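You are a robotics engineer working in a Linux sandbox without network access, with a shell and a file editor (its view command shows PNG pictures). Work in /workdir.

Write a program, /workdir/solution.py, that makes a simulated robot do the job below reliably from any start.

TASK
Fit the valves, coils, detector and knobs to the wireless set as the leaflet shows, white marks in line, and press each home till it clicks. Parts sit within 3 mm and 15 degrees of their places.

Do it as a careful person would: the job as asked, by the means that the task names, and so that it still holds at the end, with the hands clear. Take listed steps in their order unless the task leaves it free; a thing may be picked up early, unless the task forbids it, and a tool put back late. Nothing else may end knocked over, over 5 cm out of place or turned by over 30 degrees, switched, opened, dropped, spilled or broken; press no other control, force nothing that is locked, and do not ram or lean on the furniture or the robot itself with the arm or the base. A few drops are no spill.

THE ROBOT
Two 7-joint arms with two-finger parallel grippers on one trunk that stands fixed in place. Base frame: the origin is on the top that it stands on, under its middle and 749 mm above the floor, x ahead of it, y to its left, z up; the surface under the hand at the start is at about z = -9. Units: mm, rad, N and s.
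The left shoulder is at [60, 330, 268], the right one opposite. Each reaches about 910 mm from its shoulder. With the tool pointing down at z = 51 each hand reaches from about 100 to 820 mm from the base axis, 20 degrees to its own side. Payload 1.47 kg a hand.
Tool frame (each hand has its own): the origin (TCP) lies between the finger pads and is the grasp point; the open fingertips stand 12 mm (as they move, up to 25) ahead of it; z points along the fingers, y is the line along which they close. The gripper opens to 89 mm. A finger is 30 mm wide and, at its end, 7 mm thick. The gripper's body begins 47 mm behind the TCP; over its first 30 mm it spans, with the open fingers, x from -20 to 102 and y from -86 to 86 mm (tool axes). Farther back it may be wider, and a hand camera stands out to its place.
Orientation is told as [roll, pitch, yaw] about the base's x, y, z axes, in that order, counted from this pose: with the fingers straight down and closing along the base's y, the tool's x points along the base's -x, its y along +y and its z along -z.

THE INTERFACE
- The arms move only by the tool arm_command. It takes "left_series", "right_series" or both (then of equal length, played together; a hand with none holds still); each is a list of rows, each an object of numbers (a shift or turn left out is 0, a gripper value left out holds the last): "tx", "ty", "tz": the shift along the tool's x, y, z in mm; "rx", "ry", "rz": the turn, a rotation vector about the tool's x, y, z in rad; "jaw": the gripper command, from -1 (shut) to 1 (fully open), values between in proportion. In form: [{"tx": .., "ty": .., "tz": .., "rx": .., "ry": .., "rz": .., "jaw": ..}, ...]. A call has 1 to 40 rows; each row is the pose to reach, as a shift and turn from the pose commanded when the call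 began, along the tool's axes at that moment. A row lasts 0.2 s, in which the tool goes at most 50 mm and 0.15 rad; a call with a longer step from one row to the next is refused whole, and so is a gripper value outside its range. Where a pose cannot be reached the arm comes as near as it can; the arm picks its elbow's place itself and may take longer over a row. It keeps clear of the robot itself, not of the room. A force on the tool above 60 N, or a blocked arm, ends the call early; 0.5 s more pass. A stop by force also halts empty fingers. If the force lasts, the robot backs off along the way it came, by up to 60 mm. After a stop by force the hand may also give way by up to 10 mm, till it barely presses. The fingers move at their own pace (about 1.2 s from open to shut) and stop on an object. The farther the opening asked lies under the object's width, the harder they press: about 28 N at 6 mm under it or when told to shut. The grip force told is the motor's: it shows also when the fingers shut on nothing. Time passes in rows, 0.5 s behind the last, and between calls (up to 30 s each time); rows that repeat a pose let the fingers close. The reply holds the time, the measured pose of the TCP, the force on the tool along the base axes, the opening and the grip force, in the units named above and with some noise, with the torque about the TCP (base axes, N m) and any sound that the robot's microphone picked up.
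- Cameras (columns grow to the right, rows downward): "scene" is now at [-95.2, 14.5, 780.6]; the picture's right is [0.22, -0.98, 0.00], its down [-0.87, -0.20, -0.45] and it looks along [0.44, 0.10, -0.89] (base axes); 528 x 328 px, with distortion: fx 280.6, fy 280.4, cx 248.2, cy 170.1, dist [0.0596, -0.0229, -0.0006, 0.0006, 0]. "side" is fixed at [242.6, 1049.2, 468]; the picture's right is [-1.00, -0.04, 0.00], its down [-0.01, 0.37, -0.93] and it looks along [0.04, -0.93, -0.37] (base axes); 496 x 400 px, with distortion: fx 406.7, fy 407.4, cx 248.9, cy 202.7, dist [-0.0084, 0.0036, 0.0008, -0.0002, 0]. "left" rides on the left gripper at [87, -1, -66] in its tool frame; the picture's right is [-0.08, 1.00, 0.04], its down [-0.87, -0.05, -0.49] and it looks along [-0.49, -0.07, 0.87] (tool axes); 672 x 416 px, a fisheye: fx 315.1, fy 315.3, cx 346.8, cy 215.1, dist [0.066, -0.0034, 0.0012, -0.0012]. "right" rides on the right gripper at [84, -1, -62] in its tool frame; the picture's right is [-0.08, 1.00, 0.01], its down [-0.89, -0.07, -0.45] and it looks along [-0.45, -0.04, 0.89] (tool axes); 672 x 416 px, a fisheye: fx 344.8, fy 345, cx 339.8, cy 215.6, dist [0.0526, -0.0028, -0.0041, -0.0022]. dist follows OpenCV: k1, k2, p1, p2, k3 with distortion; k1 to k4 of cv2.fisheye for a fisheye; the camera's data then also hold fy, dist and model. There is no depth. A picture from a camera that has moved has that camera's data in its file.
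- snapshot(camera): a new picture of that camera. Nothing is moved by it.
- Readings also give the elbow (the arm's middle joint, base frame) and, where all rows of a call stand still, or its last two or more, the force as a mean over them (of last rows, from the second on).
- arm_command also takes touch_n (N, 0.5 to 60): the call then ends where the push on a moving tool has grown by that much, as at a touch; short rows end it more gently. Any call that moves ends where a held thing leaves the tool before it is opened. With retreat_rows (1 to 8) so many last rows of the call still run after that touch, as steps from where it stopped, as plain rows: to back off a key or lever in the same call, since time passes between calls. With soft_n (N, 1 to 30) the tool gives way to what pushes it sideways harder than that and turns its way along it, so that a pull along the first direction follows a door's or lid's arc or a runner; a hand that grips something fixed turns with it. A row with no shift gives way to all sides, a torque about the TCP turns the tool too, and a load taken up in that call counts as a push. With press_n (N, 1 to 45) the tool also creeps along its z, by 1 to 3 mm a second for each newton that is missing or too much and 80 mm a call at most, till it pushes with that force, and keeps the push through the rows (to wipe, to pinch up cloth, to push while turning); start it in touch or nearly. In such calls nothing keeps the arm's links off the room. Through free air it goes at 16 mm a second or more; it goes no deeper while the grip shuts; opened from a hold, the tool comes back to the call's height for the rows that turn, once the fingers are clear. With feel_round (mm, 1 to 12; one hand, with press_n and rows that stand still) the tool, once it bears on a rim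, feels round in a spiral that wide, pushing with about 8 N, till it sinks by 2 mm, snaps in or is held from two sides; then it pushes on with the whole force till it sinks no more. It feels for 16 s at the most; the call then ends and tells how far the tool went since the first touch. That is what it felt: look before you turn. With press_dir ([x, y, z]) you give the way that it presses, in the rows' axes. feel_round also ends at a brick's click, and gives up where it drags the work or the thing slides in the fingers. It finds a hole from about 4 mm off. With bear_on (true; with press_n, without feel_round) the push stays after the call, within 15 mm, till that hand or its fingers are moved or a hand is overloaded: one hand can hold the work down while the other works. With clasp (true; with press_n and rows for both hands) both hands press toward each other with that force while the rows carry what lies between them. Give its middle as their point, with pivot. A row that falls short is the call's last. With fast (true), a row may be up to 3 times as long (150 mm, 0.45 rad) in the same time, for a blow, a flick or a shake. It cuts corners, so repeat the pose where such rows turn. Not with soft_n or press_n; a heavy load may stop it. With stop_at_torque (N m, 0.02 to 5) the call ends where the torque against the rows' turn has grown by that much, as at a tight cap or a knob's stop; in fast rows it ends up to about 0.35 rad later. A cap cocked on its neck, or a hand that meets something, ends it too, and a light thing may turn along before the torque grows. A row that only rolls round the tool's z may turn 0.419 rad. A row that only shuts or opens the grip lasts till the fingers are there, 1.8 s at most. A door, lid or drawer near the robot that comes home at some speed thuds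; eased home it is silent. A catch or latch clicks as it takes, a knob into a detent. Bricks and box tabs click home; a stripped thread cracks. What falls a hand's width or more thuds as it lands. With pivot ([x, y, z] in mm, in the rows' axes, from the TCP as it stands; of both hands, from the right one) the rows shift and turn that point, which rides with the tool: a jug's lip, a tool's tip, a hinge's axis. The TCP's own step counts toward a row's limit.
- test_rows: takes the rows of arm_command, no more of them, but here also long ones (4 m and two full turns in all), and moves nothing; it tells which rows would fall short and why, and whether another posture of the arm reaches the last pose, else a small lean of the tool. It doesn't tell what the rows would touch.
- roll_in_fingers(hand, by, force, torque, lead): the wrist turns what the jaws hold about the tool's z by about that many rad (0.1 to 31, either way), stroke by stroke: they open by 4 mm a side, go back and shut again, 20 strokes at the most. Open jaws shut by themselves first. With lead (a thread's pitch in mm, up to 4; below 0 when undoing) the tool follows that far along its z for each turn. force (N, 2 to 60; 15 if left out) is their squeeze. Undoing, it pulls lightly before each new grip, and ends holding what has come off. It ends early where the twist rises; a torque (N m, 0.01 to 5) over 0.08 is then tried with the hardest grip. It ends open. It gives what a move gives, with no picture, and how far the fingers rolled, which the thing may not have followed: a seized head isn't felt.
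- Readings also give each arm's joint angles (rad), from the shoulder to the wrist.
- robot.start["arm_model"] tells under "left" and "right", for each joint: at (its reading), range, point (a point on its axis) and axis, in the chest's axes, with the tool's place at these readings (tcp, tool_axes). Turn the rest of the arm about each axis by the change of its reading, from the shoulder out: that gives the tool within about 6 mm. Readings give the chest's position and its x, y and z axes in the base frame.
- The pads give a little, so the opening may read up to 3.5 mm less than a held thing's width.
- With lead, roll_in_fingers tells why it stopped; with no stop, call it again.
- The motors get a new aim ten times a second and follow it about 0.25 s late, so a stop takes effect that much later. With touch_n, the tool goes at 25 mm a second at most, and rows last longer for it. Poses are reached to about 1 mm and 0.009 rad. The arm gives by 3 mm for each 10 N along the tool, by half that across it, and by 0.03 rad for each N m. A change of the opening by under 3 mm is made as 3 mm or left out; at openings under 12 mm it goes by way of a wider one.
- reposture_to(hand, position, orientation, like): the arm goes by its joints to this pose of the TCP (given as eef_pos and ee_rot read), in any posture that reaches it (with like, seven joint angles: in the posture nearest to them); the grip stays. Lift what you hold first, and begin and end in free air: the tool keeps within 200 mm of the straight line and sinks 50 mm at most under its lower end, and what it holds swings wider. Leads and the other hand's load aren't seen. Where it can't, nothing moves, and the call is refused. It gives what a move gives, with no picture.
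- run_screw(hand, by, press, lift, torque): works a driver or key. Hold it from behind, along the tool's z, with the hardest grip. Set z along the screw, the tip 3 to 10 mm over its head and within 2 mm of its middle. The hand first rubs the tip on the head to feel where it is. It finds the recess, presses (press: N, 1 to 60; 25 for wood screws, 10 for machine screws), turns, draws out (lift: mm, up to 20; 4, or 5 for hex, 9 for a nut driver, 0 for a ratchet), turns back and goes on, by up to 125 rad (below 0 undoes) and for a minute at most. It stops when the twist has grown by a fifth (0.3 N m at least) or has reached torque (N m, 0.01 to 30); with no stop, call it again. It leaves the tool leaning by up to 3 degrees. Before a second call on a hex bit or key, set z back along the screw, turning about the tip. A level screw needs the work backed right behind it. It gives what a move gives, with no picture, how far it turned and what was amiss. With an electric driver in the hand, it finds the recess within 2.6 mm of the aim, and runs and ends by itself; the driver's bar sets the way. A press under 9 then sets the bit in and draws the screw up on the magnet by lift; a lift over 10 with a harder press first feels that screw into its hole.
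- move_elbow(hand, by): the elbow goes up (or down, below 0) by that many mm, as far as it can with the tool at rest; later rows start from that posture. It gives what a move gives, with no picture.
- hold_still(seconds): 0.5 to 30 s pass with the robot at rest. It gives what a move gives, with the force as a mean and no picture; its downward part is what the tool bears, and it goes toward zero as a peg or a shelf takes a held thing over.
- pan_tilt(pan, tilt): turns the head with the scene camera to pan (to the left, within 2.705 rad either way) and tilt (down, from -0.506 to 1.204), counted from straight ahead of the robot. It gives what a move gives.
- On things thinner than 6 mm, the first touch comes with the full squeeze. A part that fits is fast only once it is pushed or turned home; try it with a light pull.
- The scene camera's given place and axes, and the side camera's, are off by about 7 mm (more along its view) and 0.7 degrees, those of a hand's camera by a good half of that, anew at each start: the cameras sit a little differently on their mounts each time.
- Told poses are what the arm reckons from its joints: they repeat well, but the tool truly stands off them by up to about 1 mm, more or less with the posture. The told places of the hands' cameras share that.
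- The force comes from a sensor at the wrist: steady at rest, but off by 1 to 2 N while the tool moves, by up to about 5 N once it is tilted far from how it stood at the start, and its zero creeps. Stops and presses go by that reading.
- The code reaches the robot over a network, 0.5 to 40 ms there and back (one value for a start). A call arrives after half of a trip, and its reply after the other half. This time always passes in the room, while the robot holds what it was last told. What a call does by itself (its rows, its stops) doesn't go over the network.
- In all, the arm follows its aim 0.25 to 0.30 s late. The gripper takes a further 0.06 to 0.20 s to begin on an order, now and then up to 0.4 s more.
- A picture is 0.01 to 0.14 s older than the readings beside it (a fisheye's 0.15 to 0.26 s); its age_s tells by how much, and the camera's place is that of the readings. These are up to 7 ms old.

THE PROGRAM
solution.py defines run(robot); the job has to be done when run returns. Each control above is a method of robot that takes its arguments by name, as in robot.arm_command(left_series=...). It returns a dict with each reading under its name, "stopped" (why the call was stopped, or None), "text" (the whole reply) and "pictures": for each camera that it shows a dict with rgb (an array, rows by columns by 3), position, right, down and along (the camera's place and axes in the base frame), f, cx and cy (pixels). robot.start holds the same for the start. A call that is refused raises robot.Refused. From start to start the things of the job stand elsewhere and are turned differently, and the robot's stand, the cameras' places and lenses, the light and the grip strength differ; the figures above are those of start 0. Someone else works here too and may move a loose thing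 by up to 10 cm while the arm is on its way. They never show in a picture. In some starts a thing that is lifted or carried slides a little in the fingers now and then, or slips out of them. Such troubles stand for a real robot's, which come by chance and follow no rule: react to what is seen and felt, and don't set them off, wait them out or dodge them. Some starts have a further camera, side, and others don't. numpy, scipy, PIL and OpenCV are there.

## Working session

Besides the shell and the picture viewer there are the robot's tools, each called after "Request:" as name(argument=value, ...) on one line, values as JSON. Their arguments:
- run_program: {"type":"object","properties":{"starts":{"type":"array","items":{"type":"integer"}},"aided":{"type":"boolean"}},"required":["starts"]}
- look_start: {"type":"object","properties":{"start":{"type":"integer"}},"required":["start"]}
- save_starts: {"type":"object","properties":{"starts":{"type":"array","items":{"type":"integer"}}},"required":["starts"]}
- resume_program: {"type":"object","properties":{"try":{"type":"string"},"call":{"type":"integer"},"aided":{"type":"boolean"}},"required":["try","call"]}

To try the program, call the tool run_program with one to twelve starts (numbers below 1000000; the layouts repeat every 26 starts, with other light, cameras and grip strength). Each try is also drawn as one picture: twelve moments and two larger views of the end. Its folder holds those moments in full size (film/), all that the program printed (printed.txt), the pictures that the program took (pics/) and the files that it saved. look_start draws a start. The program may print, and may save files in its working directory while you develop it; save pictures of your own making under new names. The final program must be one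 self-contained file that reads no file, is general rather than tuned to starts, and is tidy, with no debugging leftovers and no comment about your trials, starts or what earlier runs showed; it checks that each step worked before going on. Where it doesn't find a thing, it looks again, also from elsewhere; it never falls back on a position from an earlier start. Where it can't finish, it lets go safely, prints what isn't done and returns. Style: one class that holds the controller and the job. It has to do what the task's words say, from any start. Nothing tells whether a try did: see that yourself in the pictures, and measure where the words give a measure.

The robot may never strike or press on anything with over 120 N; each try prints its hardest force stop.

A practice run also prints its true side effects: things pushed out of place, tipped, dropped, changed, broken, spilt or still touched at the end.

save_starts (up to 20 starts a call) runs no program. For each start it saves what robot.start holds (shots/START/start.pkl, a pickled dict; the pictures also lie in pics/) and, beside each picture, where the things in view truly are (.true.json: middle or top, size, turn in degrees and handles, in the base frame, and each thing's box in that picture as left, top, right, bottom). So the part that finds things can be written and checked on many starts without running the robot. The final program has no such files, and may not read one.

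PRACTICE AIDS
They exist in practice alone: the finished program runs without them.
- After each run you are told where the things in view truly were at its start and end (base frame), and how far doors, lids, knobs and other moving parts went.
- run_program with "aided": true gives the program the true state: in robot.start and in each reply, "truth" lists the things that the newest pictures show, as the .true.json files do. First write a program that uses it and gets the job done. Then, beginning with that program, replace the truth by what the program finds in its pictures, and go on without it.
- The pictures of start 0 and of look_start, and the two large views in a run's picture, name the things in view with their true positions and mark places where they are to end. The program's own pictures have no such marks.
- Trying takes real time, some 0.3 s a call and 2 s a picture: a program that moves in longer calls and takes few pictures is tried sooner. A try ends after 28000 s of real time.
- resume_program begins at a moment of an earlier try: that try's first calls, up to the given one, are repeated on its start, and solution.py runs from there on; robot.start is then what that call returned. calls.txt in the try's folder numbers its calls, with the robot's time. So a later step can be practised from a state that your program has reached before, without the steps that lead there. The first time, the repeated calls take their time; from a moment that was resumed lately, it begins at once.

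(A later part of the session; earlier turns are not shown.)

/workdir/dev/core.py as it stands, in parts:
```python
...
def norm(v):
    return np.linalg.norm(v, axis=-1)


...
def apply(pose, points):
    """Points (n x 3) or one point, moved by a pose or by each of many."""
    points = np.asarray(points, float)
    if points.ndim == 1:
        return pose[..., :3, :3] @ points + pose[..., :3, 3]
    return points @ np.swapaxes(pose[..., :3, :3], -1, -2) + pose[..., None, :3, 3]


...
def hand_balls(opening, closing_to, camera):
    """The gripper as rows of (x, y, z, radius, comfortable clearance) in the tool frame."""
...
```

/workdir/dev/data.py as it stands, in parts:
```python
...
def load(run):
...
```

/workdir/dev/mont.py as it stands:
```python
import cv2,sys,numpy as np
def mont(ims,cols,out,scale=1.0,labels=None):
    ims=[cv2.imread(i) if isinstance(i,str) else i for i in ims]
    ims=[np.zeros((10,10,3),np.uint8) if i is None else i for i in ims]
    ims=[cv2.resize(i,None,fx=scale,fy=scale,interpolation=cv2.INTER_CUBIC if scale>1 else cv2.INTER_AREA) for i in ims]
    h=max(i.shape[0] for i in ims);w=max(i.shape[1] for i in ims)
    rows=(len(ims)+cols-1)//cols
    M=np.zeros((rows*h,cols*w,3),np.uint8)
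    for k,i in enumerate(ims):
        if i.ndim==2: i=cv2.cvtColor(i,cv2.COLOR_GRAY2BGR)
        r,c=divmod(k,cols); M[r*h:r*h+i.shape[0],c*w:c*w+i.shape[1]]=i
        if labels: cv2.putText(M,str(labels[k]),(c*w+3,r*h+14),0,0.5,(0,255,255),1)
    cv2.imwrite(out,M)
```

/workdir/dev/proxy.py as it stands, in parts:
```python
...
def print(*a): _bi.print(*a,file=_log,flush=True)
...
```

```bash
cd /workdir/dev; cat proxy.py x_run.py x_exp.py build.py ed.py; cat lg.sh sm.sh
```

```text
import pickle as _pk, time as _tm, sys as _sys, builtins as _bi, traceback as _tb
np.set_printoptions(precision=2,suppress=True,linewidth=200)
_log=open('log.txt','w')
def print(*a): _bi.print(*a,file=_log,flush=True)
def say(*a): _bi.print(*a); print(*a)
class Proxy:
    def __init__(s,r,verbose=True):
        s._r=r; s.start=r.start; s.Refused=r.Refused; s._f=open('calls.pk','wb'); s.n=0; s.v=verbose; s.truth={}; s._put('start',{},r.start); s._cpu=_tm.process_time(); s.t0=_tm.time()
    def _put(s,n,kw,r):
        if isinstance(r,dict):
            if r.get('pictures'): s.last_truth=r.get('truth') or []
            for t in r.get('truth') or []:
                k=t['name']
                if k=='tuning knob' and k in s.truth and np.linalg.norm(np.subtract(s.truth[k]['centre'],t['centre']))>25: k+='2'
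                s.truth[k]=t
            r=dict(r); r['pictures']={c:dict(p,rgb=cv2.imencode('.png',p['rgb'])[1]) for c,p in r.get('pictures',{}).items()}
        _pk.dump((n,kw,r),s._f); s._f.flush()
    def __getattr__(s,n):
        def f(**kw):
            cpu=_tm.process_time()-s._cpu; s.n+=1
            names=[x.name for x in _tb.extract_stack()]; names=names[len(names)-names[::-1].index('run'):]
            who='/'.join([x for x in names if x not in('call','f','picture')][-3:])
            try: r=getattr(s._r,n)(**kw)
            except s.Refused as e:
                s._put(n,kw,str(e)); print(f'  #{s.n} {who} REFUSED {e}'); s._cpu=_tm.process_time(); raise
            s._put(n,kw,r)
            h=kw.get('hand') or ('left' if 'left_series' in kw else 'right' if 'right_series' in kw else s.__dict__.get('h','left')); s.h=h
            o={k:v for k,v in kw.items() if not k.endswith('series') and k not in('hand','position','orientation','like','press_dir')}
            if n=='test_rows':
                if 'short' in r['text']: print(f'  #{s.n} {who}',r['text'][:300])
            elif n=='snapshot': print(f'  #{s.n} {who} snap {kw["camera"]}'+(f' cpu {cpu:.1f}' if cpu>.5 else ''))
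            elif s.v:
                ex=[l for l in r['text'].splitlines() if not l.startswith(('left_','right_','time_s','chest','head pan','left joints','right joints'))]
                print(f"  #{s.n} {who} {h[0]} t{r['time_s']} p{r[h+'_eef_pos']} F{r[h+'_contact_force']} w{r[h+'_gripper_width']} g{r[h+'_gripper_force']} {o or ''} {' | '.join(ex)[:300]}"+(f' cpu {cpu:.1f}' if cpu>.5 else ''))
            s._cpu=_tm.process_time()
            return r
        return f
_dump=open('dump.pk','wb')
def dump(tag,view,part,*a): _pk.dump((tag,_P.n,view.hand,view.tool,view.camera,part.name,*a),_dump); _dump.flush()
def keep(job,part):
    st={k:v for k,v in job.__dict__.items() if k in('aim','mount','told_mount','table','scale','deck','top','mishaps','furniture')}
    st['reading']={k:v for k,v in job.reading.items() if k not in('pictures','truth')}
    st['parts']=[dict(pose=p.pose,fitted=p.fitted,moves=p.moves,misses=p.misses) for p in job.parts]
    _pk.dump(('keep',_P.n,[p is part for p in job.parts].index(True),st),_dump); _dump.flush()
def off(part,pose):
    T=[t for k,t in _P.truth.items() if k.startswith(part.name)]
    if not T: return ''
    m=apply(pose,part.middle); t=min(T,key=lambda t:norm(m-t['centre']))
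    return f"OFF {m-t['centre']} yaw {(np.degrees(np.arctan2(pose[1,0],pose[0,0]))-t['yaw']+180)%360-180:.1f} tilt {t.get('tilt')}"
def verdict(j):
    _P.snapshot(camera='scene'); T=_P.last_truth
    S=[t for t in T if t['name']=='wireless set']
    if not S: return
    s=S[0]['size'][0]/350; D=shift([*S[0]['centre'][:2],S[0]['foot_top_z'][0]+66.5*s])@turn(deg(S[0]['yaw'])*Z); o=[]; ok=True
    for p in j.parts:
        m=apply(D@p.seat,p.middle); t=min([t for t in T if t['name']==p.name],key=lambda t:norm(m-t['centre']),default=None)
        if not t: o.append('?'); continue
        a=(t['yaw']-S[0]['yaw']+180)%360-180; d=norm(m-t['centre']); ok&=d<4 and (abs(a)<13 or not p.marked)
        o.append(f'{d:.0f}'+(f'/{a:.0f}' if p.marked else ''))
    say('VERDICT','OK' if ok else 'FAIL',*o)
def run(robot):
    global _P
    _P=Proxy(robot); j=WirelessSetJob(_P)
    try: j.run(); verdict(j)
    except Exception: say(_tb.format_exc()[-900:])
    say('real',round(_tm.time()-_P.t0),'cpu',round(_tm.process_time()))
import re
def run(robot):
    global _P
    _P=Proxy(robot); j=WirelessSetJob(_P); h='left'; arm=j.arms[h]; c=arm.points[0]*(1,1,0); R=[]
    j.furniture=[obstacle("unknown", box(900 * X, (1300, 2400, 300)))]; j.park('right')
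    for az in 0,-50,-90:
        out=heading(deg(az)); t=frame(np.cross(out,Z),-Z-0.6*out,c+190*out+200*Z)
        for flip in 0,1:
            cost,q=j.reach(h,(t@turn(flip*np.pi*Z))[None],j.balls_now(h),[])
            try: j.travel(h,q[0])
            except Exception as e: say(az,flip,cost,e); continue
            for w in 0,33,60:
                j.set_jaw(h,w)
                for tilt,roll,z in itertools.product((30,55),(0,80),(10,40,80,130)):
                    P=frame(np.cross(out,Z),-Z-np.tan(deg(tilt))*out,c+z*Z)@turn((flip*np.pi+deg(roll))*Z); d=np.linspace(190,73,40); P=shift(np.outer(d,out))@P
                    x=_P.test_rows(**j.series(h,P))['text']; m=re.search(r'\(row (\d+): ([a-z\' ]+); short by ([\d.]+)',x)
                    R.append((az,flip,w,tilt,roll,z,m and m[2],shift(float(m[3])*out)@P[int(m[1])-1] if m else P[-1],j.mount[h]))
    _pk.dump(R,open('R.pk','wb'))
import sys,glob
core=''.join(open(f).read() for f in sorted(glob.glob('/workdir/src/*.py')))
open('/workdir/dev/core.py','w').write(core)
if len(sys.argv)>1:
    if sys.argv[1]=='final': out=''.join(l for l in core.splitlines(True) if not l.rstrip().endswith('# DEV'))
    else: out=core+''.join('\n'+open('/workdir/dev/'+f).read() for f in sys.argv[1:])
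    open('/workdir/solution.py','w').write(out)
import glob
def sub(a,b,count=1):
    hits=[f for f in glob.glob('/workdir/src/*.py') if a in open(f).read()]
    n=sum(open(f).read().count(a) for f in hits)
    assert n==count or (count==0 and n),(n,a)
    for f in hits: s=open(f).read(); open(f,'w').write(s.replace(a,b))
def swap(name,text):
    """replace a whole def (function or method) by text"""
    import re
    ind='    ' if text.startswith('    ') or name.startswith('.') else ''; name=name.lstrip('.')
    for f in glob.glob('/workdir/src/*.py'):
        s=open(f).read(); m=re.search(r'^%sdef %s\(.*?(?=\n+(?:^%s\S|^\S|\Z))'%(ind,name,ind),s,re.S|re.M)
        if m:
            rest=s[m.end():]
            open(f,'w').write(s[:m.start()]+(text.rstrip('\n')+rest if text else rest.lstrip('\n'))); return
    raise KeyError(name)
#!/bin/bash
# usage: lg.sh run pattern before after [nth]
f=$(ls -d /workdir/runs/*_start$1 | tail -1)/log.txt
n=$(grep -n -E "$2" $f | sed -n "${5:-1}p" | cut -d: -f1)
sed -n "$((n-$3)),$((n+$4))p" $f | sed -E 's/stops so far: [0-9]+, the hardest at [0-9]+ N( \|)?//; s/np.float64\(([-0-9]*\.[0-9]{0,2})[^)]*\)/\1/g; s/\{.seconds.: 0.5\}//; s/\(the readings.*//; s/([0-9]\.[0-9]{2})[0-9]+/\1/g; s/the force on the tool changed by as much.*/TOUCH/' | cut -c1-${W:-230}
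#!/bin/bash
f=$(ls -d /workdir/runs/*_start$1 | tail -1)/log.txt
grep -v "^  #" $f | sed -E 's/np.float64\(([-0-9]*\.[0-9]{0,2})[^)]*\)/\1/g; s/([0-9]\.[0-9]{2})[0-9]+/\1/g; s/  +/ /g'
```

```bash
cd /workdir; cat src/b2_vision.py
```

```text
# ---------------------------------------------------------------- seeing

def camera_pose(picture):
    return frame(picture["down"], picture["along"], picture["position"])


def make_view(picture, hand, tool, opening, mount):
    rgb = cv2.GaussianBlur(np.asarray(picture["rgb"], np.float32), (0, 0), 0.6)
    return Record(hand=hand, tool=tool, camera=tool @ mount, rgb=rgb, cast=np.zeros(3),
                  focal=np.array([picture["f"], picture["fy"]]),
                  centre=np.array([picture["cx"], picture["cy"]]),
                  bend=np.r_[picture["dist"][::-1], 1],
                  fingers=[obstacle(hand, apply(tool, points)) for points in finger_shapes(opening)])


def project(view, points):
    """Pixels of points in a fisheye view."""
    local = (points - view.camera[:3, 3]) @ view.camera[:3, :3]
    off_axis = np.hypot(local[..., 0], local[..., 1]) + 1e-9
    angle = np.minimum(np.arctan2(off_axis, local[..., 2]), 1.4)
    bent = angle * np.polyval(view.bend, angle ** 2)
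    return local[..., :2] * (bent / off_axis)[..., None] * view.focal + view.centre


def rays_through(view, pixels):
    flat, angles = (pixels - view.centre) / view.focal, np.linspace(0, 1.4, 200)
    angle = np.interp(norm(flat), angles * np.polyval(view.bend, angles ** 2), angles)[:, None]
    return np.c_[unit(flat) * np.sin(angle), np.cos(angle)] @ view.camera[:3, :3].T


def in_frame(view, pixels, border=4):
    inside = (pixels > border) & (pixels < np.array(view.rgb.shape[1::-1]) - 1 - border)
    return inside.all(-1) & (norm((pixels - view.centre) / view.focal) < 1.02)


def sample(image, pixels):
    """An image's values at a two-dimensional array of pixels."""
    return cv2.remap(image, pixels.astype(np.float32), None, cv2.INTER_LINEAR,
                     borderMode=cv2.BORDER_REPLICATE)


def tone(rgb):
    """Lightness and two colour contrasts, in which exposure and colour cast are mere offsets."""
    return np.log(np.asarray(rgb, np.float32) + 10) @ TONE_AXES.T


def finger_shapes(opening):
    half, tip = opening / 2, tip_ahead(opening)
    for side in (-1, 1):
        yield np.r_[box((0, side * (half + 3.5), tip), (32, 9, 2)),
                    box((0, side * (half + 8), tip - 40), (34, 18, 2))]
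        yield box((0, side * (half + 22), tip - 58), (36, 46, 38))


def uncovered(view, obstacles, margin):
    """A mask of the pixels that show neither the fingers nor any of the obstacles."""
    mask = np.ones(view.rgb.shape[:2], np.float32)
    for thing in view.fingers + obstacles:
        corners = thing.points[ConvexHull(thing.points).simplices]
        edges = np.linspace(corners, np.roll(corners, -1, 1), 6, axis=2)
        for facet in project(view, edges.reshape(len(corners), -1, 3)).round().astype(np.int32):
            cv2.fillPoly(mask, [facet], 0)
    return cv2.erode(mask, np.ones((2 * margin + 1,) * 2))


def plan_view(views, low, high, height, pitch, obstacles=()):
    """The tones of a level plane, each spot from the views that look most steeply down on it."""
    axes = [np.arange(low[i], high[i], pitch) for i in (0, 1)]
    points = grid(*axes, [height]).reshape(len(axes[0]), -1, 3)
    layers = np.zeros((len(views), *points.shape), np.float16)
    worth = layers[..., 0].copy()
    for index, view in enumerate(views):
        pixels = project(view, points)
        seen = in_frame(view, pixels) * sample(uncovered(view, list(obstacles), 3), pixels)
        central = 1 - 0.3 * norm((pixels - view.centre) / view.focal) ** 2
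        layers[index] = tone(sample(view.rgb, pixels)) - view.cast
        worth[index] = seen * central * unit(view.camera[:3, 3] - points)[..., 2] ** 2
    return Record(views=views, points=points, pitch=pitch, layers=layers, worth=worth,
                  tones=fused(layers, worth))


def fused(layers, worth):
    """For each spot the median of its three best layers, or the best if there are fewer, or 0."""
    order = np.argsort(-worth, 0)[:3]
    order = np.where(np.take_along_axis(worth, order, 0) > 0.3, order, order[0])
    tones = np.median(np.float32(np.take_along_axis(layers, order[..., None], 0)), 0)
    return tones * (worth.max(0) > 0.1)[..., None]


def even_out(views):
    """Finds the casts with which the views agree and the table top has the tone zero."""
    plan = plan_view(views, (0, -700), (900, 700), 0, 15)
    rows, differences = [np.ones(len(views))], [np.zeros(3)]
    for i, j in itertools.combinations(range(len(views)), 2):
        both = (plan.worth[i] > 0.3) & (plan.worth[j] > 0.3)
        if both.sum() > 50:
            rows.append(np.sqrt(both.sum()) * np.subtract(*np.eye(len(views))[[i, j]]))
            differences.append(rows[-1][i] * np.median((plan.layers[i] - plan.layers[j])[both], 0))
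    casts = np.linalg.lstsq(rows, differences, rcond=None)[0]
    near = (abs(plan.points - 320 * X) < 300).all(2)
    tones = fused(plan.layers - casts[:, None, None], plan.worth)[near]
    alike = norm(tones - tones[:, None]) < 0.06
    table = tones[alike[alike.sum(1).argmax()]].mean(0)
    for view, cast in zip(views, casts):
        view.cast = view.cast + cast + table


def table_top(plan):
    """The sides of the table top: they lie round the largest stretch that has its tone."""
    plain = (norm(plan.tones * (0.15, 1, 1)) < 0.11) & (plan.worth.max(0) > 0.1)
    plain = cv2.morphologyEx(np.uint8(plain), cv2.MORPH_OPEN, np.ones((3, 3)))
    _, labels, stats, _ = cv2.connectedComponentsWithStats(plain)
    areas = np.r_[0, stats[1:, cv2.CC_STAT_AREA]]
    return faces_of(plan.points[areas[labels] > 0.1 * areas.max()][:, :2])


def floor_plan(views, low, high, floor, pitch, covers=(), above=15):
    """A plan of what lies on a floor, with the light on that floor made even."""
    covers = [cover for cover in covers if cover.name != floor.name]
    plan = plan_view(views, low, high, floor.height + above, pitch, covers)
    plan.floor, plan.covers, plan.layers = floor, covers, None
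    plan.way = unit(plan.points.mean((0, 1)) - views[0].camera[:3, 3]) if len(views) == 1 else -Z
    plan.seen = (plan.worth.max(0) > 0.1) & (distance_to(floor.sides, plan.points[..., :2]) < 5)
    tones = raw = plan.tones - np.float32(floor.tone)
    for slack in (0.4, 0.25, 0.15, 0.12):
        bare = np.float32(plan.seen * np.exp(-norm(tones / (slack, 0.1, 0.1)) ** 2))[..., None]
        sums = np.dstack([bare * raw, bare])
        for _ in range(3):
            sums = cv2.blur(sums, (int(80 / pitch) | 1,) * 2)
        tones = raw - sums[..., :3] / (sums[..., 3:] + 1e-4)
    plan.tones = tones * plan.seen[..., None]
    return plan


def template(model, pose, pitch, way, ground):
    """A model and its shadow, seen along a way on the plane z = 0: tones against a ground, and weights."""
    pieces = [(apply(pose, piece.points), piece.material) for piece in model]
    pieces.sort(key=lambda piece: (piece[1] != "glass", piece[1] not in ("mirror", "metal"),
                                   -piece[0].mean(0) @ way))
    flats = [(points - points[:, 2:] * way / way[2])[:, 1::-1] * 3 / pitch for points, _ in pieces]
    half = (abs(np.concatenate(flats)).max(0) / 3 + 10 / pitch).astype(int) + 1
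    canvas = np.zeros((*(6 * half[::-1] + 3), 4), np.float32)
    for flat, (_, material) in zip(flats, pieces):
        corners = (flat + 3 * half + 1).round().astype(np.int32)
        cv2.fillConvexPoly(canvas, cv2.convexHull(corners), (*np.subtract(TONES[material], ground), 1))
    canvas[..., 0] -= 0.8 * (1 - canvas[..., 3]) * cv2.GaussianBlur(canvas[..., 3], (0, 0), 24 / pitch)
    canvas = cv2.GaussianBlur(canvas, (0, 0), 2.2)[1::3, 1::3]
    tones, cover = canvas[..., :3], canvas[..., 3]
    rim = cv2.dilate(cover, cv2.getStructuringElement(cv2.MORPH_ELLIPSE, (int(18 / pitch) | 1,) * 2))
    weight = (cover + rim) / (cover + rim).sum()
    tones[..., 0] -= (weight * tones[..., 0]).sum()
    return tones, weight


def matches(plan, model, poses, count):
    """The best places in a plan for a model in any of the poses, as (score up to 1, pose)."""
    def swept(layer, kernel):
        return cv2.filter2D(layer, -1, kernel, borderType=cv2.BORDER_CONSTANT)

    image = cv2.GaussianBlur(np.float32(plan.tones), (0, 0), 0.6)
    squares = (image ** 2).sum(2)
    best, which = np.full(image.shape[:2], -1, np.float32), np.zeros(image.shape[:2], int)
    for index, pose in enumerate(shift(-plan.points[0, 0] * Z) @ poses):
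        tones, weight = template(model, pose, plan.pitch, plan.way, plan.floor.tone)
        common = sum(swept(image[..., i], weight * tones[..., i]) for i in range(3))
        contrast = swept(squares, weight) - swept(image[..., 0], weight) ** 2
        score = 2 * common / (contrast + (weight * norm(tones) ** 2).sum())
        which[score > best], best = index, np.maximum(score, best)
    found = []
    for _ in range(count):
        spot = np.unravel_index(best.argmax(), best.shape)
        found.append((float(best[spot]), shift(plan.points[spot] * (1, 1, 0)) @ poses[which[spot]]))
        best[norm(plan.points - plan.points[spot]) < 0.5 * plan.pitch * min(weight.shape)] = -1
    return found


def outline(view, model, pose, obstacles, shortest):
    """Visible points on the outlines of a model's pieces, their tangents and their pieces."""
    eye = apply(inverse(pose), view.camera[:3, 3])
    rows = [np.zeros((0, 7))]
    for index, piece in enumerate(model):
        if not piece.edged:
            continue
        rays = piece.points - eye
        local = rays @ frame(view.camera[:3, 1] @ pose[:3, :3], rays.mean(0), 0)[:3, :3]
        flat = local[:, :2] / local[:, 2:] * view.focal
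        ring = cv2.convexHull(flat.astype(np.float32), returnPoints=False)[:, 0]
        ring = np.r_[ring, ring[0]]
        run = np.r_[0, np.cumsum(norm(np.diff(flat[ring], axis=0)))]
        if run[-1] > shortest:
            count = int(np.clip(run[-1] / 3, 6, 80))
            at = np.interp((np.arange(count) + 0.5) * run[-1] / count, run, np.arange(len(run)))
            a, b = piece.points[ring[at.astype(int)]], piece.points[ring[at.astype(int) + 1]]
            rows.append(np.c_[a + (b - a) * (at % 1)[:, None], unit(b - a), np.full(count, index)])
    rows = np.concatenate(rows)
    rows = rows[in_frame(view, project(view, apply(pose, rows[:, :3])))]
    for index, piece in enumerate(model):
        if piece.faces is not None:
            rows = rows[(rows[:, 6] == index) | ~hidden_by(piece.faces, eye, rows[:, :3])]
    for thing in view.fingers + list(obstacles):
        rows = rows[~hidden_by(thing.faces @ pose, eye, rows[:, :3])]
    return apply(pose, rows[:, :3]), rows[:, 3:6] @ pose[:3, :3].T, rows[:, 6].astype(int)


def edges(view, model, pose, reach, obstacles=()):
    """Where a view shows edges within reach (pixels) of a model's outline.

    For each point of the outline: how far out its edge lies, how clear that edge is, and by
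    how many pixels the point goes outward for each millimetre that it is moved.
    """
    points, tangents, pieces = outline(view, model, pose, obstacles, 6 * reach)
    vague = np.array([piece.material in ("glass", "hole") for piece in model])[pieces]
    found = Record(points=points, slopes=points, gaps=0.0 * vague, clear=0.0 * vague, sharp=~vague)
    found.pieces = pieces  # DEV
    if not len(points):
        return found
    pixels = project(view, points)
    rates = (project(view, points[:, None] + 0.01 * np.eye(3)) - pixels[:, None]) / 0.01
    along = unit((tangents[:, None] @ rates)[:, 0])
    normals = along[:, ::-1] * (1, -1)
    offsets = np.arange(-reach - 2, reach + 2.1, 0.5)
    lines = pixels[:, None] + normals[:, None] * offsets[:, None]
    rgb = np.mean([sample(view.rgb, lines + side * along[:, None]) for side in (-1, 0, 1)], 0)
    tones, light, offsets = tone(rgb), rgb ** 2.2, offsets[2:-1] - 0.25
    steps, rises = tones[:, :-3] - tones[:, 3:], light[:, :-3] - light[:, 3:]
    wanted = unit(np.array([TONES[piece.material] for piece in model]) * (0.6, 1, 1))[pieces]
    strength = np.where(vague[:, None], 0.5 * norm(steps), (steps @ wanted[..., None])[..., 0])
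    peak = np.arange(len(points)), (strength / (1 + (offsets / reach) ** 2)).argmax(1)
    rise = (rises @ unit(rises[peak])[..., None])[..., 0] * (abs(offsets - offsets[peak[1], None]) < 1.8)
    share = np.maximum(rise - 0.5 * rise.max(1, keepdims=True), 1e-9)
    found.slopes, found.gaps = (rates @ normals[..., None])[..., 0], share @ offsets / share.sum(1)
    found.clear = np.clip(strength[peak] / 0.06 - 0.3, 0, 1) * (abs(found.gaps) < reach)
    return found


def twist_rows(found, pivot, axes):
    """For each edge: pixels outward for a shift along each axis, and for a turn about it."""
    return np.c_[found.slopes @ axes, np.cross(found.points - pivot, found.slopes) @ axes]


def robust_step(rows, gaps, clear, reach, spread, so_far):
    """The step that closes most gaps while the sum of all steps stays within its spread."""
    step, prior = np.zeros(len(spread)), (0.6 * reach / np.asarray(spread)) ** 2
    for width in (1.0, 0.5, 0.3, 0.3):
        weighted = rows.T * clear / (1 + ((rows @ step - gaps) / (width * reach)) ** 2) ** 2
        step = np.linalg.solve(weighted @ rows + np.diag(prior), weighted @ gaps - prior * so_far)
    return step


def fit(views, model, pose, spread, reaches, obstacles=(), axes=np.eye(3), least=0):
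    """Lays a model's outline on the edges in some views; gives the pose and the share that fits.

    spread tells how far the pose may be off: three shifts along the axes, three turns about them.
    A short outline proves little: it counts as one of at least so many points.
    """
    middle, so_far = model[0].points.mean(0), np.zeros(6)
    for reach in reaches:
        found = [edges(view, model, pose, reach, obstacles) for view in views]
        pivot = apply(pose, middle)
        rows = np.concatenate([twist_rows(some, pivot, axes) for some in found])
        gaps, clear, sharp = np.concatenate([(some.gaps, some.clear, some.sharp) for some in found], 1)
        step = robust_step(rows, gaps, clear * (0.4 + 0.6 * sharp), reach, spread, so_far)
        pose, so_far = shift(axes @ step[:3]) @ turn(axes @ step[3:], pivot) @ pose, so_far + step
    return pose, (clear * sharp * (abs(rows @ step - gaps) < 0.6 * reach)).sum() / max(sharp.sum() + 5, least)


def settle(views, model, pose, obstacles):
    """Fits a thing that rests as in a pose, but may be shifted and turned."""
    return fit(views, model, pose, (8, 8, 0.05, 5e-4, 5e-4, 0.3), (11, 7, 4, 3, 2), obstacles)


def settle_askew(views, part, pose, floor, obstacles):
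    """As settle, unless the views plainly show that the part leans or lies on something."""
    best, middle = settle(views, part.model, pose, obstacles), apply(pose, part.middle)
    nearer = views[0].camera[:3, 3] - middle
    to_beat = best[1] + 0.1
    for lift, lean in itertools.product((2, 13), np.r_[[0 * Z], 0.3 * heading(circle(5))]):
        guess = shift(lift * nearer / nearer[2]) @ turn(lean, middle) @ pose
        found = fit(views, part.model, guess, (6, 6, 6, 0.15, 0.15, 0.2), (9, 6, 4, 3, 2), obstacles)
        if found[1] > to_beat and -2.5 < apply(found[0], part.hull)[:, 2].min() - floor.height < 30:
            best, to_beat = found, found[1]
    return best


def pose_in_hand(view, part, grip):
    """The pose of a held part: close to its grip, unless it has plainly slid or swung in the fingers."""
    was, pads = view.tool @ grip, (tip_ahead(part.grips.width) - 8) * Z
    sight = frame(view.tool[:3, 1], apply(was, part.middle) - view.camera[:3, 3], 0)
    best, share = fit([view], part.model, was, (0.25, 0.5, 0.01, 0.001, 0.001, 0.002), (6, 4, 4),
                      axes=sight[:3, :3], least=90)
    first = share  # DEV
    to_beat = max(share + 0.25, 0.55)
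    slides = np.r_[grid((0, -6, 6), (0, -6, 6, -12), (0, -0.25, 0.25, -0.5, 0.5), [0]),
                   grid([0], (0, 6), (0, -0.2, 0.2), (-0.15, 0.15))]
    for x, z, swing, skew in slides if share < 0.7 else ():
        guess = view.tool @ shift((x, 0, z)) @ turn(swing * Y + skew * np.cross(grip[:3, 2], Y), pads) @ grip
        pose, share = fit([view], part.model, guess, (1.5, 0.5, 1.5, 0.02, 0.05, 0.02), (12, 8, 5, 4),
                          axes=view.tool[:3, :3], least=90)
        share -= np.dot((0.01, 0.15), apart(pose, was, part.grips.waist * Z))
        if share > to_beat:
            best, to_beat = pose, share
    print("in hand", first, "SLID" * bool(to_beat > max(first + 0.25, 0.55)), to_beat)  # DEV
    return best


def calibrate(views, mounts, deck, scale, reaches):
    """Fits the deck's pose, the set's scale and the cameras' mounts to views of the set."""
    spread = np.r_[20, 20, 20, 1e-5, 1e-5, 0.1, 0.05, np.tile([3, 3, 3, 0.006, 0.006, 0.006], 2),
                   np.full(3 * len(views), 0.5)]
    so_far, mounts = np.zeros(len(spread)), dict(mounts)
    for reach in reaches:
        model, rows, found = scaled(set_model(), scale), [], []
        for index, view in enumerate(views):
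            own, mount = slice(19 + 3 * index, 22 + 3 * index), 7 + 6 * HANDS.index(view.hand)
            view.camera = shift(so_far[own]) @ view.tool @ mounts[view.hand]
            found.append(edges(view, model, deck, reach))
            block = np.zeros((len(found[-1].gaps), len(spread)))
            block[:, :6] = twist_rows(found[-1], deck[:3, 3], np.eye(3))
            block[:, 6] = (found[-1].slopes * (found[-1].points - deck[:3, 3])).sum(1)
            block[:, mount:mount + 6] = -twist_rows(found[-1], view.camera[:3, 3], view.camera[:3, :3])
            block[:, own] = -found[-1].slopes
            rows.append(block)
        gaps, clear = np.concatenate([(some.gaps, some.clear) for some in found], 1)
        step = robust_step(np.concatenate(rows), gaps, clear, reach, spread, so_far)
        deck, scale = shift(step[:3]) @ turn(step[3:6], deck[:3, 3]) @ deck, scale * (1 + step[6])
        for hand, change in zip(HANDS, step[7:19].reshape(2, 6)):
            mounts[hand] = mounts[hand] @ shift(change[:3]) @ turn(change[3:])
        so_far += step
    return mounts, deck, scale, np.mean(clear * (abs(gaps) < 1.2))


def has_colour(views, piece, pose):
    """Whether the hue of a strongly coloured piece is to be seen at its place."""
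    wanted = np.array(TONES[piece.material][1:])
    points = apply(pose, 0.8 * piece.points + 0.2 * piece.points.mean(0))[None]
    seen = [np.median(tone(sample(view.rgb, project(view, points)))[0] - view.cast, 0)[1:]
            for view in views]
    return norm(wanted) < 0.5 or (seen @ unit(wanted) / (norm(seen) + 0.03)).max() > 0.78


def mark_angle(views, part, pose, scale):
    """How far a part is turned about its axis from a pose, by its white mark, and how plainly."""
    if part.kind == "valve":
        spots, facing = grid([0], [-14.9], np.arange(13, 29, 2.5)), -Y
    else:
        spots, facing = np.r_[grid([0], [5, 7, 9], [24]), grid([0], [15.5, 18, 20.5], [6])], Z
    angles = circle(180)
    poses = pose @ turn(np.outer(angles, Z))
    whiter = unit(np.subtract(TONES["white"], TONES[part.model[0].material]))
    total, count = np.zeros(180), np.full(180, 2.0)
    for view in views:
        eye = view.camera[:3, 3]
        lines = [apply(poses, scale * spots + x * X) for x in (0, -3, 3)]
        middle, *sides = [tone(sample(view.rgb, project(view, line))) @ whiter for line in lines]
        seen = (unit(eye - lines[0]) * (poses[:, None, :3, :3] @ facing)).sum(2) > 0.25
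        seen &= in_frame(view, project(view, lines[0]))
        for faces in [finger.faces for finger in view.fingers] + [part.model[1].faces @ inverse(pose)]:
            seen &= ~hidden_by(faces, eye, lines[0].reshape(-1, 3)).reshape(seen.shape)
        total += (seen * (middle - np.maximum(*sides))).sum(1)
        count += seen.sum(1)
    return angles[(total / count).argmax()], (total / count).max()


def shows_hole(view, pose):
    """Whether the foot of a knob in this pose has a dark hole in its middle."""
    rings = apply(pose, lathe([(1.5, 0), (7, 0)])).reshape(2, -1, 3)
    middle, rim = tone(sample(view.rgb, project(view, rings)))[..., 0]
    print("hole", np.percentile(rim, 30) - middle.min())  # DEV
    return np.percentile(rim, 30) - middle.min() > 0.25


def shared_features(views):
    """The places of print and other patterns that two of the views show."""
    sift, matcher = cv2.SIFT_create(1200, contrastThreshold=0.02), cv2.BFMatcher(crossCheck=True)
    seen, places = [], []
    for view in views:
        grey = np.uint8(np.clip(view.rgb.mean(2) * 150 / np.exp(view.cast[0] / 0.9), 0, 255))
        keys, looks = sift.detectAndCompute(grey, np.uint8(uncovered(view, [], 4)))
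        if len(keys) > 1:
            seen.append((view.camera[:3, 3], rays_through(view, cv2.KeyPoint_convert(keys)), looks))
    for (eye, rays, looks), (other_eye, other_rays, other_looks) in itertools.combinations(seen, 2):
        i, j = np.array([(m.queryIdx, m.trainIdx) for m in matcher.match(looks, other_looks)]).T
        across = np.cross(rays[i], other_rays[j])
        depth = (np.cross(other_eye - eye, other_rays[j]) * across).sum(1) / (norm(across) ** 2 + 1e-9)
        meet = (abs(unit(across) @ (other_eye - eye)) < 1.5) & (norm(across) > 0.15) & (depth > 80)
        places.append(eye + rays[i][meet] * depth[meet, None])
    return np.concatenate(places)


def leaflet_shape(features, table):
    """The wedge that the leaflet's stand fills, from the features that lie on its leaning board."""
    points, lean = features[abs(features[:, 2] - table - 165) < 135] - table * Z, np.tan(deg(30))
    backs = heading(circle(720))
    depths = np.round((backs @ points.T - lean * points[:, 2]) / 5)
    counts = [np.unique(row, return_counts=True) for row in depths]
    best = np.argmax([count.max(initial=0) for _, count in counts])
    if counts[best][1].max(initial=0) < 40:
        return None
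    depth = counts[best][0][counts[best][1].argmax()]
    stand = frame(backs[best], Z, table * Z)
    board = points[abs(depths[best] - depth) <= 1] @ stand[:3, :3]
    board = board[abs(board[:, 0] - np.percentile(board[:, 0], (2, 98)).mean()) < 240]
    left, right = np.sort(board[:, 0])[[8, -9]]
    width = max(right - left + 32, 750 - (right - left))
    wedge = [(x, y, z) for x in (-width / 2, width / 2)
             for y, z in ((0, 0), (300 * lean, 300), (205, 300), (205, 0))]
    return apply(stand @ shift(((left + right) / 2, np.median(board[:, 1] - lean * board[:, 2]), 0)), wedge)
```

```bash
cd /workdir/dev; cat data.py t9.py; python3 build.py; cat > tmp.py <<'E'
from core import *
import pickle, collections
R=pickle.load(open('../runs/022_start236/R.pk','rb'))
print(len(R), collections.Counter(r[6] for r in R))
c=np.array([60,330])
for r in R:
    az,flip,w,tilt,roll,z,why,P,m=r
    if why is None or 'itself' not in why and 'robot' not in why: continue
    b=hand_balls(w,w,m); p=apply(P,b[:,:3]); d=norm(p[:,:2]-c)-b[:,3]; i=d.argmin()
    if flip==0 and w!=60: print(az,flip,w,tilt,roll,z,why[:20],round(norm(P[:2,3]-c)),'min',round(d[i]),'at z',round(p[i,2]),b[i,:4].round())
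E
OMP_NUM_THREADS=1 python3 tmp.py | head -100
```

```text
import pickle,glob,sys,time,os
from core import *
from mont import mont
np.set_printoptions(precision=2,suppress=True,linewidth=200)
SURVEYS=sorted(glob.glob('/workdir/runs/009_*')+glob.glob('/workdir/runs/010_*'),key=lambda r:r[-3:])
def calls(run):
    f=open(run+'/calls.pk','rb')
    while True:
        try: yield pickle.load(f)
        except Exception: return
def tool_of(r,h):
    P=shift(r[h+'_eef_pos']); P[:3,:3]=Rotation.from_euler('xyz',r[h+'_ee_rot']).as_matrix(); return P@FINGERS_DOWN
def load(run):
    V=[];T={};mount={}
    for i,(n,kw,r) in enumerate(calls(run)):
        if n=='tag': V[-1].tag=r; continue
        if not isinstance(r,dict): continue
        if n=='start': start=r
        for t in r.get('truth') or []:
            k=t['name']
            if k=='tuning knob' and k in T and norm(np.subtract(T[k]['centre'],t['centre']))>25: k+='2'
            T[k]=t
        if 'left_eef_pos' in r: last=r
        if n=='snapshot' and kw['camera'] in HANDS:
            h=kw['camera']; p=dict(r['pictures'][h]); p['rgb']=cv2.imdecode(p['rgb'],1); t=tool_of(last,h)
            mount.setdefault(h,inverse(t)@camera_pose(p))
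            v=make_view(p,h,camera_pose(p)@inverse(mount[h]),last[h+'_gripper_width'],mount[h]); v.tag=None; v.n=i; v.reading=last; V.append(v)
    return Record(views=V,truth=T,mount=mount,start=start)
def untone(t,gain=1):
    return np.clip(np.exp(t@np.linalg.inv(TONE_AXES).T)*gain-10,0,255).astype(np.uint8)[...,::-1]
def true_pose(t): return shift(t['centre'])@turn(deg(t['yaw'])*Z)@turn(deg(t['tilt'])*X)
def true_deck(T):
    t=T['wireless set']; s=t['size'][0]/350
    return shift([*t['centre'][:2],t['foot_top_z'][0]+66.3*s])@turn(deg(t['yaw'])*Z),s
def overlay(v,items,z=2,crop=True,obstacles=(),reach=3):
    im=cv2.resize(np.clip(v.rgb,0,255).astype(np.uint8)[...,::-1],None,fx=z,fy=z,interpolation=cv2.INTER_CUBIC); U=[]
    for model,pose in items:
        e=edges(v,model,pose,reach,obstacles); u=project(v,e.points); U.append(u)
        for p,g,c in zip(u,e.gaps,e.clear): cv2.circle(im,tuple(np.round((p+.5)*z-.5).astype(int)),1,(0,255,0) if c>.5 and abs(g)<1.2 else (0,0,255),-1)
    U=np.concatenate(U[:1] if crop==1 else U)
    if crop and len(U):
        lo=np.maximum(U.min(0)-25,0).astype(int)*z; hi=(U.max(0)+25).astype(int)*z; im=im[lo[1]:hi[1],lo[0]:hi[0]]
    return im
def loadcal(run):
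    D=load(run); D.mounts,D.deck,D.scale,D.top=pickle.load(open(run+'/cal.pk','rb'))
    for v in D.views: v.camera=v.tool@D.mounts[v.hand]
    D.survey=[v for v in D.views if v.tag=='survey']; even_out(D.survey); D.table=D.deck[2,3]-DECK_HEIGHT*D.scale
    return D
from multiprocessing import Pool
cv2.setNumThreads(1)
def offline_job(D):
    st=dict(D.start); R=Record(start=st,snapshot=lambda camera:st); j=WirelessSetJob(R); j.views=[v for v in D.views if v.tag=='survey']; return j
def cal_job(run,tags=(None,'survey','set')):
    D=load(run); j=offline_job(D); j.mount,j.deck,j.scale,j.top=pickle.load(open(run+'/cal.pk','rb')); j.table=j.deck[2,3]-DECK_HEIGHT*j.scale
    for v in D.views: v.camera=v.tool@j.mount[v.hand]
    j.views=[v for v in D.views if v.tag in tags]; even_out(j.views); j.parts=make_parts(j.scale)
    if not os.path.exists(run+'/furn.pk'): pickle.dump(j.fixed_furniture(),open(run+'/furn.pk','wb'))
    j.furniture=pickle.load(open(run+'/furn.pk','rb'))
    return D,j
import core; core.say=print; core.dump=core.keep=core.off=lambda *a:None
def true_parts(D,j):
    for p,k in zip(j.parts,['tuning knob','tuning knob2']+[p.name for p in j.parts[2:]]):
        p.pose=true_pose(D.truth[k])@shift(-p.middle); p.pose[2,3]+=j.table-apply(p.pose,p.hull)[:,2].min()
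    j.furniture+=[obstacle('block',apply(true_pose(t),box(0,np.array(t['size'])))) for k,t in D.truth.items() if 'block' in k]
def dumps(run):
    f=open(run+'/dump.pk','rb')
    while True:
        try: yield pickle.load(f)
        except Exception: return
def rundir(s): return sorted(glob.glob(f'/workdir/runs/{s}' if '_' in str(s) else f'/workdir/runs/*_start{s}'))[-1]
def restore(run,n,at=None):
    """job as it was at the last keep before call n, with the readings of call `at` (default n)"""
    run=rundir(run); k=[d for d in dumps(run) if d[0]=='keep' and d[1]<=n][-1]; last=None
    for i,(nm,kw,r) in enumerate(calls(run)):
        if i==0: st=r
        if isinstance(r,dict) and 'left_eef_pos' in r: last=r
        if i>=(at or n): break
    j=WirelessSetJob(Record(start=st,snapshot=lambda camera:st)); s=dict(k[3]); P=s.pop('parts'); j.__dict__.update(s); j.reading=last
    j.parts=make_parts(j.scale)
    for p,q in zip(j.parts,P): p.__dict__.update(q)
    return j,j.parts[k[2]]
def view_at(run,n,j):
    for i,(nm,kw,r) in enumerate(calls(rundir(run))):
        if isinstance(r,dict) and 'left_eef_pos' in r: last=r
        if i==n:
            h=kw['camera']; p=dict(r['pictures'][h]); p['rgb']=cv2.imdecode(p['rgb'],1)
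            v=make_view(p,h,camera_pose(p)@inverse(j.told_mount[h]),last[h+'_gripper_width'],j.mount[h]); v.truth=r.get('truth'); return v
def nearest(j,hand,q,b=None):
    a=j.arms[hand]; b=j.balls_now(hand) if b is None else b; T,pl,ax=forward(a,np.array(q)[None]); m,r,_=link_balls(pl,ax)
    M=np.r_[apply(T[0],b[:,:3]),m[0]]; R=np.r_[b[:,3],r]; o=[]
    for t in j.obstacles(hand):
        d=distance_to(t.faces,M)-R
        if t.name==hand: d[-4:]=999
        o.append((round(float(d.min())),t.name,int(d.argmin())-len(b)))
    return sorted(o)[:3]
def survey_job(run):
    """job of a full run, with its survey views"""
    n=[d for d in dumps(rundir(run)) if d[0]=='keep'][0][1]; j,p=restore(run,n); j.views=[]
    for i,(nm,kw,r) in enumerate(calls(rundir(run))):
        if isinstance(r,dict) and 'left_eef_pos' in r: last=r
        if i>=n: break
        if nm=='snapshot' and i>2:
            h=kw['camera']; p=dict(r['pictures'][h]); p['rgb']=cv2.imdecode(p['rgb'],1)
            j.views.append(make_view(p,h,camera_pose(p)@inverse(j.told_mount[h]),last[h+'_gripper_width'],j.mount[h]))
    even_out(j.views); return j
def plan_image(j):
    pl=plan_view(j.views,(-60,-700),(900,700),j.table+10,2)
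    im=np.ascontiguousarray(untone(pl.tones+tone([150,150,150]))[::-1,::-1])
    def px(p): return tuple(int(v) for v in ((700-p[1])/2,(900-p[0])/2))
    for o in j.obstacles('left'): cv2.polylines(im,[cv2.convexHull(np.array([px(p) for p in o.points]))],True,(0,255,255),1)
    return im
def state(start,n,at=None):
    r=rundir(start).split('/')[-1]; j,p=restore(r,n,at); f=f'/tmp/plan_{r}.pk'
    if not os.path.exists(f):
        J=survey_job(r); J.find_all([],J.covers()); J.plan.views=J.plan.worth=None; pickle.dump((J.plan,plan_image(J)),open(f,'wb'))
    j.plan,j.image=pickle.load(open(f,'rb')); return j,p
from data import *
def one(run):
    D,j=cal_job(run); j.find_all([],j.covers()); true_parts(D,j); o=[]; t0=time.time()
    j.travel=j.set_jaw=j.move=j.rise=lambda *a,**k:None; core.say=print if len(sys.argv)>1 else lambda *a:None
    for p in j.parts:
        s=''
        for k in range(5):
            pl=j.plan_transfer(p)
            if pl.cost>18+9*p.moves and j.drag(p): s+=f'D{pl.cost:.0f}'.replace('inf',''); continue
            if np.isinf(pl.cost): s+='NONE'; break
            s+=f"{pl.hand[0]}{pl.cost:.0f}({pl.dbg[0]})"; p.pose=pl.goal; p.moves+=1
            if pl.final: break
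        p.pose=j.seats(p)[0]; p.fitted=True; o.append(s)
    return run[-3:]+' '+' '.join(o).replace('(0)','')+f' t{time.time()-t0:.0f}'
for l in Pool(2).imap(one,[r for r in SURVEYS if len(sys.argv)<2 or r[-3:] in sys.argv]): print(l,flush=True)
288 Counter({"the arm would meet the robot's body": 277, None: 11})
0 0 0 30 0 10 the arm would meet t 88 min 63 at z -4 [-15.  -0.  24.   0.]
0 0 0 30 0 40 the arm would meet t 105 min 80 at z 26 [-15.  -0.  24.   0.]
0 0 0 30 0 80 the arm would meet t 110 min 85 at z 66 [-15.  -0.  24.   0.]
0 0 0 30 0 130 the arm would meet t 99 min 74 at z 116 [-15.  -0.  24.   0.]
0 0 0 30 80 10 the arm would meet t 110 min 89 at z 56 [ -8.  28. -37.  14.]
0 0 0 30 80 40 the arm would meet t 104 min 83 at z 86 [ -8.  28. -37.  14.]
0 0 0 30 80 80 the arm would meet t 104 min 83 at z 126 [ -8.  28. -37.  14.]
0 0 0 30 80 130 the arm would meet t 95 min 74 at z 176 [ -8.  28. -37.  14.]
0 0 0 55 0 10 the arm would meet t 79 min 51 at z 8 [-15.  -0.  24.   0.]
0 0 0 55 0 40 the arm would meet t 113 min 85 at z 38 [-15.  -0.  24.   0.]
0 0 0 55 0 80 the arm would meet t 113 min 85 at z 78 [-15.  -0.  24.   0.]
0 0 0 55 0 130 the arm would meet t 102 min 74 at z 128 [-15.  -0.  24.   0.]
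0 0 0 55 80 10 the arm would meet t 83 min 59 at z 3 [-5.  8. 24.  0.]
0 0 0 55 80 40 the arm would meet t 107 min 82 at z 33 [-5.  8. 24.  0.]
0 0 0 55 80 80 the arm would meet t 108 min 83 at z 73 [-5.  8. 24.  0.]
0 0 0 55 80 130 the arm would meet t 97 min 72 at z 123 [-5.  8. 24.  0.]
0 0 33 30 0 10 the arm would meet t 84 min 61 at z -4 [-15. -16.  24.   0.]
0 0 33 30 0 40 the arm would meet t 103 min 79 at z 26 [-15. -16.  24.   0.]
0 0 33 30 0 80 the arm would meet t 108 min 84 at z 66 [-15. -16.  24.   0.]
0 0 33 30 0 130 the arm would meet t 97 min 74 at z 116 [-15. -16.  24.   0.]
0 0 33 30 80 10 the arm would meet t 119 min 84 at z 64 [ -8.  44. -37.  14.]
0 0 33 30 80 40 the arm would meet t 119 min 84 at z 94 [ -8.  44. -37.  14.]
0 0 33 30 80 80 the arm would meet t 119 min 84 at z 134 [ -8.  44. -37.  14.]
0 0 33 30 80 130 the arm would meet t 108 min 73 at z 184 [ -8.  44. -37.  14.]
0 0 33 55 0 10 the arm would meet t 77 min 51 at z 8 [-15. -16.  24.   0.]
0 0 33 55 0 40 the arm would meet t 111 min 84 at z 38 [-15. -16.  24.   0.]
0 0 33 55 0 80 the arm would meet t 111 min 84 at z 78 [-15. -16.  24.   0.]
0 0 33 55 0 130 the arm would meet t 100 min 73 at z 128 [-15. -16.  24.   0.]
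0 0 33 55 80 10 the arm would meet t 106 min 72 at z 17 [-15.  24.  24.   0.]
0 0 33 55 80 40 the arm would meet t 118 min 84 at z 47 [-15.  24.  24.   0.]
0 0 33 55 80 80 the arm would meet t 118 min 84 at z 87 [-15.  24.  24.   0.]
0 0 33 55 80 130 the arm would meet t 107 min 73 at z 137 [-15.  24.  24.   0.]
-50 0 0 30 0 10 the arm would meet t 80 min 55 at z -4 [-15.  -0.  24.   0.]
-50 0 0 30 0 40 the arm would meet t 99 min 74 at z 26 [-15.  -0.  24.   0.]
-50 0 0 30 0 80 the arm would meet t 103 min 78 at z 66 [-15.  -0.  24.   0.]
-50 0 0 30 0 130 the arm would meet t 92 min 67 at z 116 [-15.  -0.  24.   0.]
-50 0 0 30 80 10 the arm would meet t 102 min 81 at z 56 [ -8.  28. -37.  14.]
-50 0 0 30 80 40 the arm would meet t 97 min 76 at z 86 [ -8.  28. -37.  14.]
-50 0 0 30 80 80 the arm would meet t 97 min 76 at z 126 [ -8.  28. -37.  14.]
-50 0 0 30 80 130 the arm would meet t 91 min 70 at z 176 [ -8.  28. -37.  14.]
-50 0 0 55 0 40 the arm would meet t 106 min 78 at z 38 [-15.  -0.  24.   0.]
-50 0 0 55 0 80 the arm would meet t 107 min 79 at z 78 [-15.  -0.  24.   0.]
-50 0 0 55 0 130 the arm would meet t 95 min 67 at z 128 [-15.  -0.  24.   0.]
-50 0 0 55 80 40 the arm would meet t 102 min 77 at z 33 [-5.  8. 24.  0.]
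-50 0 0 55 80 80 the arm would meet t 103 min 78 at z 73 [-5.  8. 24.  0.]
-50 0 0 55 80 130 the arm would meet t 91 min 66 at z 123 [-5.  8. 24.  0.]
-50 0 33 30 0 10 the arm would meet t 79 min 56 at z -4 [-15.  16.  24.   0.]
-50 0 33 30 0 40 the arm would meet t 99 min 76 at z 26 [-15. -16.  24.   0.]
-50 0 33 30 0 80 the arm would meet t 104 min 80 at z 66 [-15. -16.  24.   0.]
-50 0 33 30 0 130 the arm would meet t 92 min 69 at z 116 [-15.  16.  24.   0.]
-50 0 33 30 80 10 the arm would meet t 111 min 76 at z 64 [ -8.  44. -37.  14.]
-50 0 33 30 80 40 the arm would meet t 112 min 77 at z 94 [ -8.  44. -37.  14.]
-50 0 33 30 80 80 the arm would meet t 113 min 78 at z 134 [ -8.  44. -37.  14.]
-50 0 33 30 80 130 the arm would meet t 105 min 70 at z 184 [ -8.  44. -37.  14.]
-50 0 33 55 0 40 the arm would meet t 107 min 80 at z 38 [-15.  16.  24.   0.]
-50 0 33 55 0 80 the arm would meet t 107 min 80 at z 78 [-15.  16.  24.   0.]
-50 0 33 55 0 130 the arm would meet t 95 min 68 at z 128 [-15.  16.  24.   0.]
-50 0 33 55 80 10 the arm would meet t 99 min 65 at z 17 [-15.  24.  24.   0.]
-50 0 33 55 80 40 the arm would meet t 113 min 79 at z 47 [-15.  24.  24.   0.]
-50 0 33 55 80 80 the arm would meet t 113 min 79 at z 87 [-15.  24.  24.   0.]
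-50 0 33 55 80 130 the arm would meet t 101 min 67 at z 137 [-15.  24.  24.   0.]
-90 0 0 30 0 10 the arm would meet t 220 min 195 at z -4 [-15.  -0.  24.   0.]
-90 0 0 30 0 40 the arm would meet t 88 min 63 at z 26 [-15.  -0.  24.   0.]
-90 0 0 30 0 80 the arm would meet t 92 min 67 at z 66 [-15.  -0.  24.   0.]
-90 0 0 30 0 130 the arm would meet t 91 min 66 at z 116 [-15.  -0.  24.   0.]
-90 0 0 30 80 10 the arm would meet t 93 min 72 at z 56 [ -8.  28. -37.  14.]
-90 0 0 30 80 40 the arm would meet t 92 min 71 at z 86 [ -8.  28. -37.  14.]
-90 0 0 30 80 80 the arm would meet t 91 min 70 at z 126 [ -8.  28. -37.  14.]
-90 0 0 30 80 130 the arm would meet t 91 min 70 at z 176 [ -8.  28. -37.  14.]
-90 0 0 55 0 10 the arm would meet t 254 min 226 at z 8 [-15.  -0.  24.   0.]
-90 0 0 55 0 40 the arm would meet t 229 min 201 at z 38 [-15.  -0.  24.   0.]
-90 0 0 55 0 80 the arm would meet t 197 min 169 at z 78 [-15.  -0.  24.   0.]
-90 0 0 55 0 130 the arm would meet t 95 min 67 at z 128 [-15.  -0.  24.   0.]
-90 0 0 55 80 10 the arm would meet t 307 min 282 at z 4 [-15.   8.  24.   0.]
-90 0 0 55 80 40 the arm would meet t 280 min 255 at z 34 [-15.   8.  24.   0.]
-90 0 0 55 80 80 the arm would meet t 247 min 222 at z 74 [-15.   8.  24.   0.]
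-90 0 0 55 80 130 the arm would meet t 88 min 63 at z 123 [-5.  8. 24.  0.]
-90 0 33 30 0 10 the arm would meet t 220 min 195 at z -4 [-15. -16.  24.   0.]
-90 0 33 30 0 40 the arm would meet t 91 min 68 at z 26 [-15. -16.  24.   0.]
-90 0 33 30 0 80 the arm would meet t 96 min 73 at z 66 [-15. -16.  24.   0.]
-90 0 33 30 0 130 the arm would meet t 91 min 68 at z 116 [-15. -16.  24.   0.]
-90 0 33 30 80 10 the arm would meet t 103 min 68 at z 64 [ -8.  44. -37.  14.]
-90 0 33 30 80 40 the arm would meet t 102 min 67 at z 94 [ -8.  44. -37.  14.]
-90 0 33 30 80 80 the arm would meet t 102 min 67 at z 134 [ -8.  44. -37.  14.]
-90 0 33 30 80 130 the arm would meet t 105 min 70 at z 184 [ -8.  44. -37.  14.]
-90 0 33 55 0 10 the arm would meet t 254 min 226 at z 8 [-15. -16.  24.   0.]
-90 0 33 55 0 40 the arm would meet t 229 min 201 at z 38 [-15. -16.  24.   0.]
-90 0 33 55 0 80 the arm would meet t 197 min 169 at z 78 [-15. -16.  24.   0.]
-90 0 33 55 0 130 the arm would meet t 95 min 68 at z 128 [-15. -16.  24.   0.]
-90 0 33 55 80 10 the arm would meet t 307 min 272 at z 17 [-15.  24.  24.   0.]
-90 0 33 55 80 40 the arm would meet t 280 min 245 at z 47 [-15.  24.  24.   0.]
-90 0 33 55 80 80 the arm would meet t 247 min 212 at z 87 [-15.  24.  24.   0.]
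-90 0 33 55 80 130 the arm would meet t 99 min 65 at z 137 [-15.  24.  24.   0.]
```

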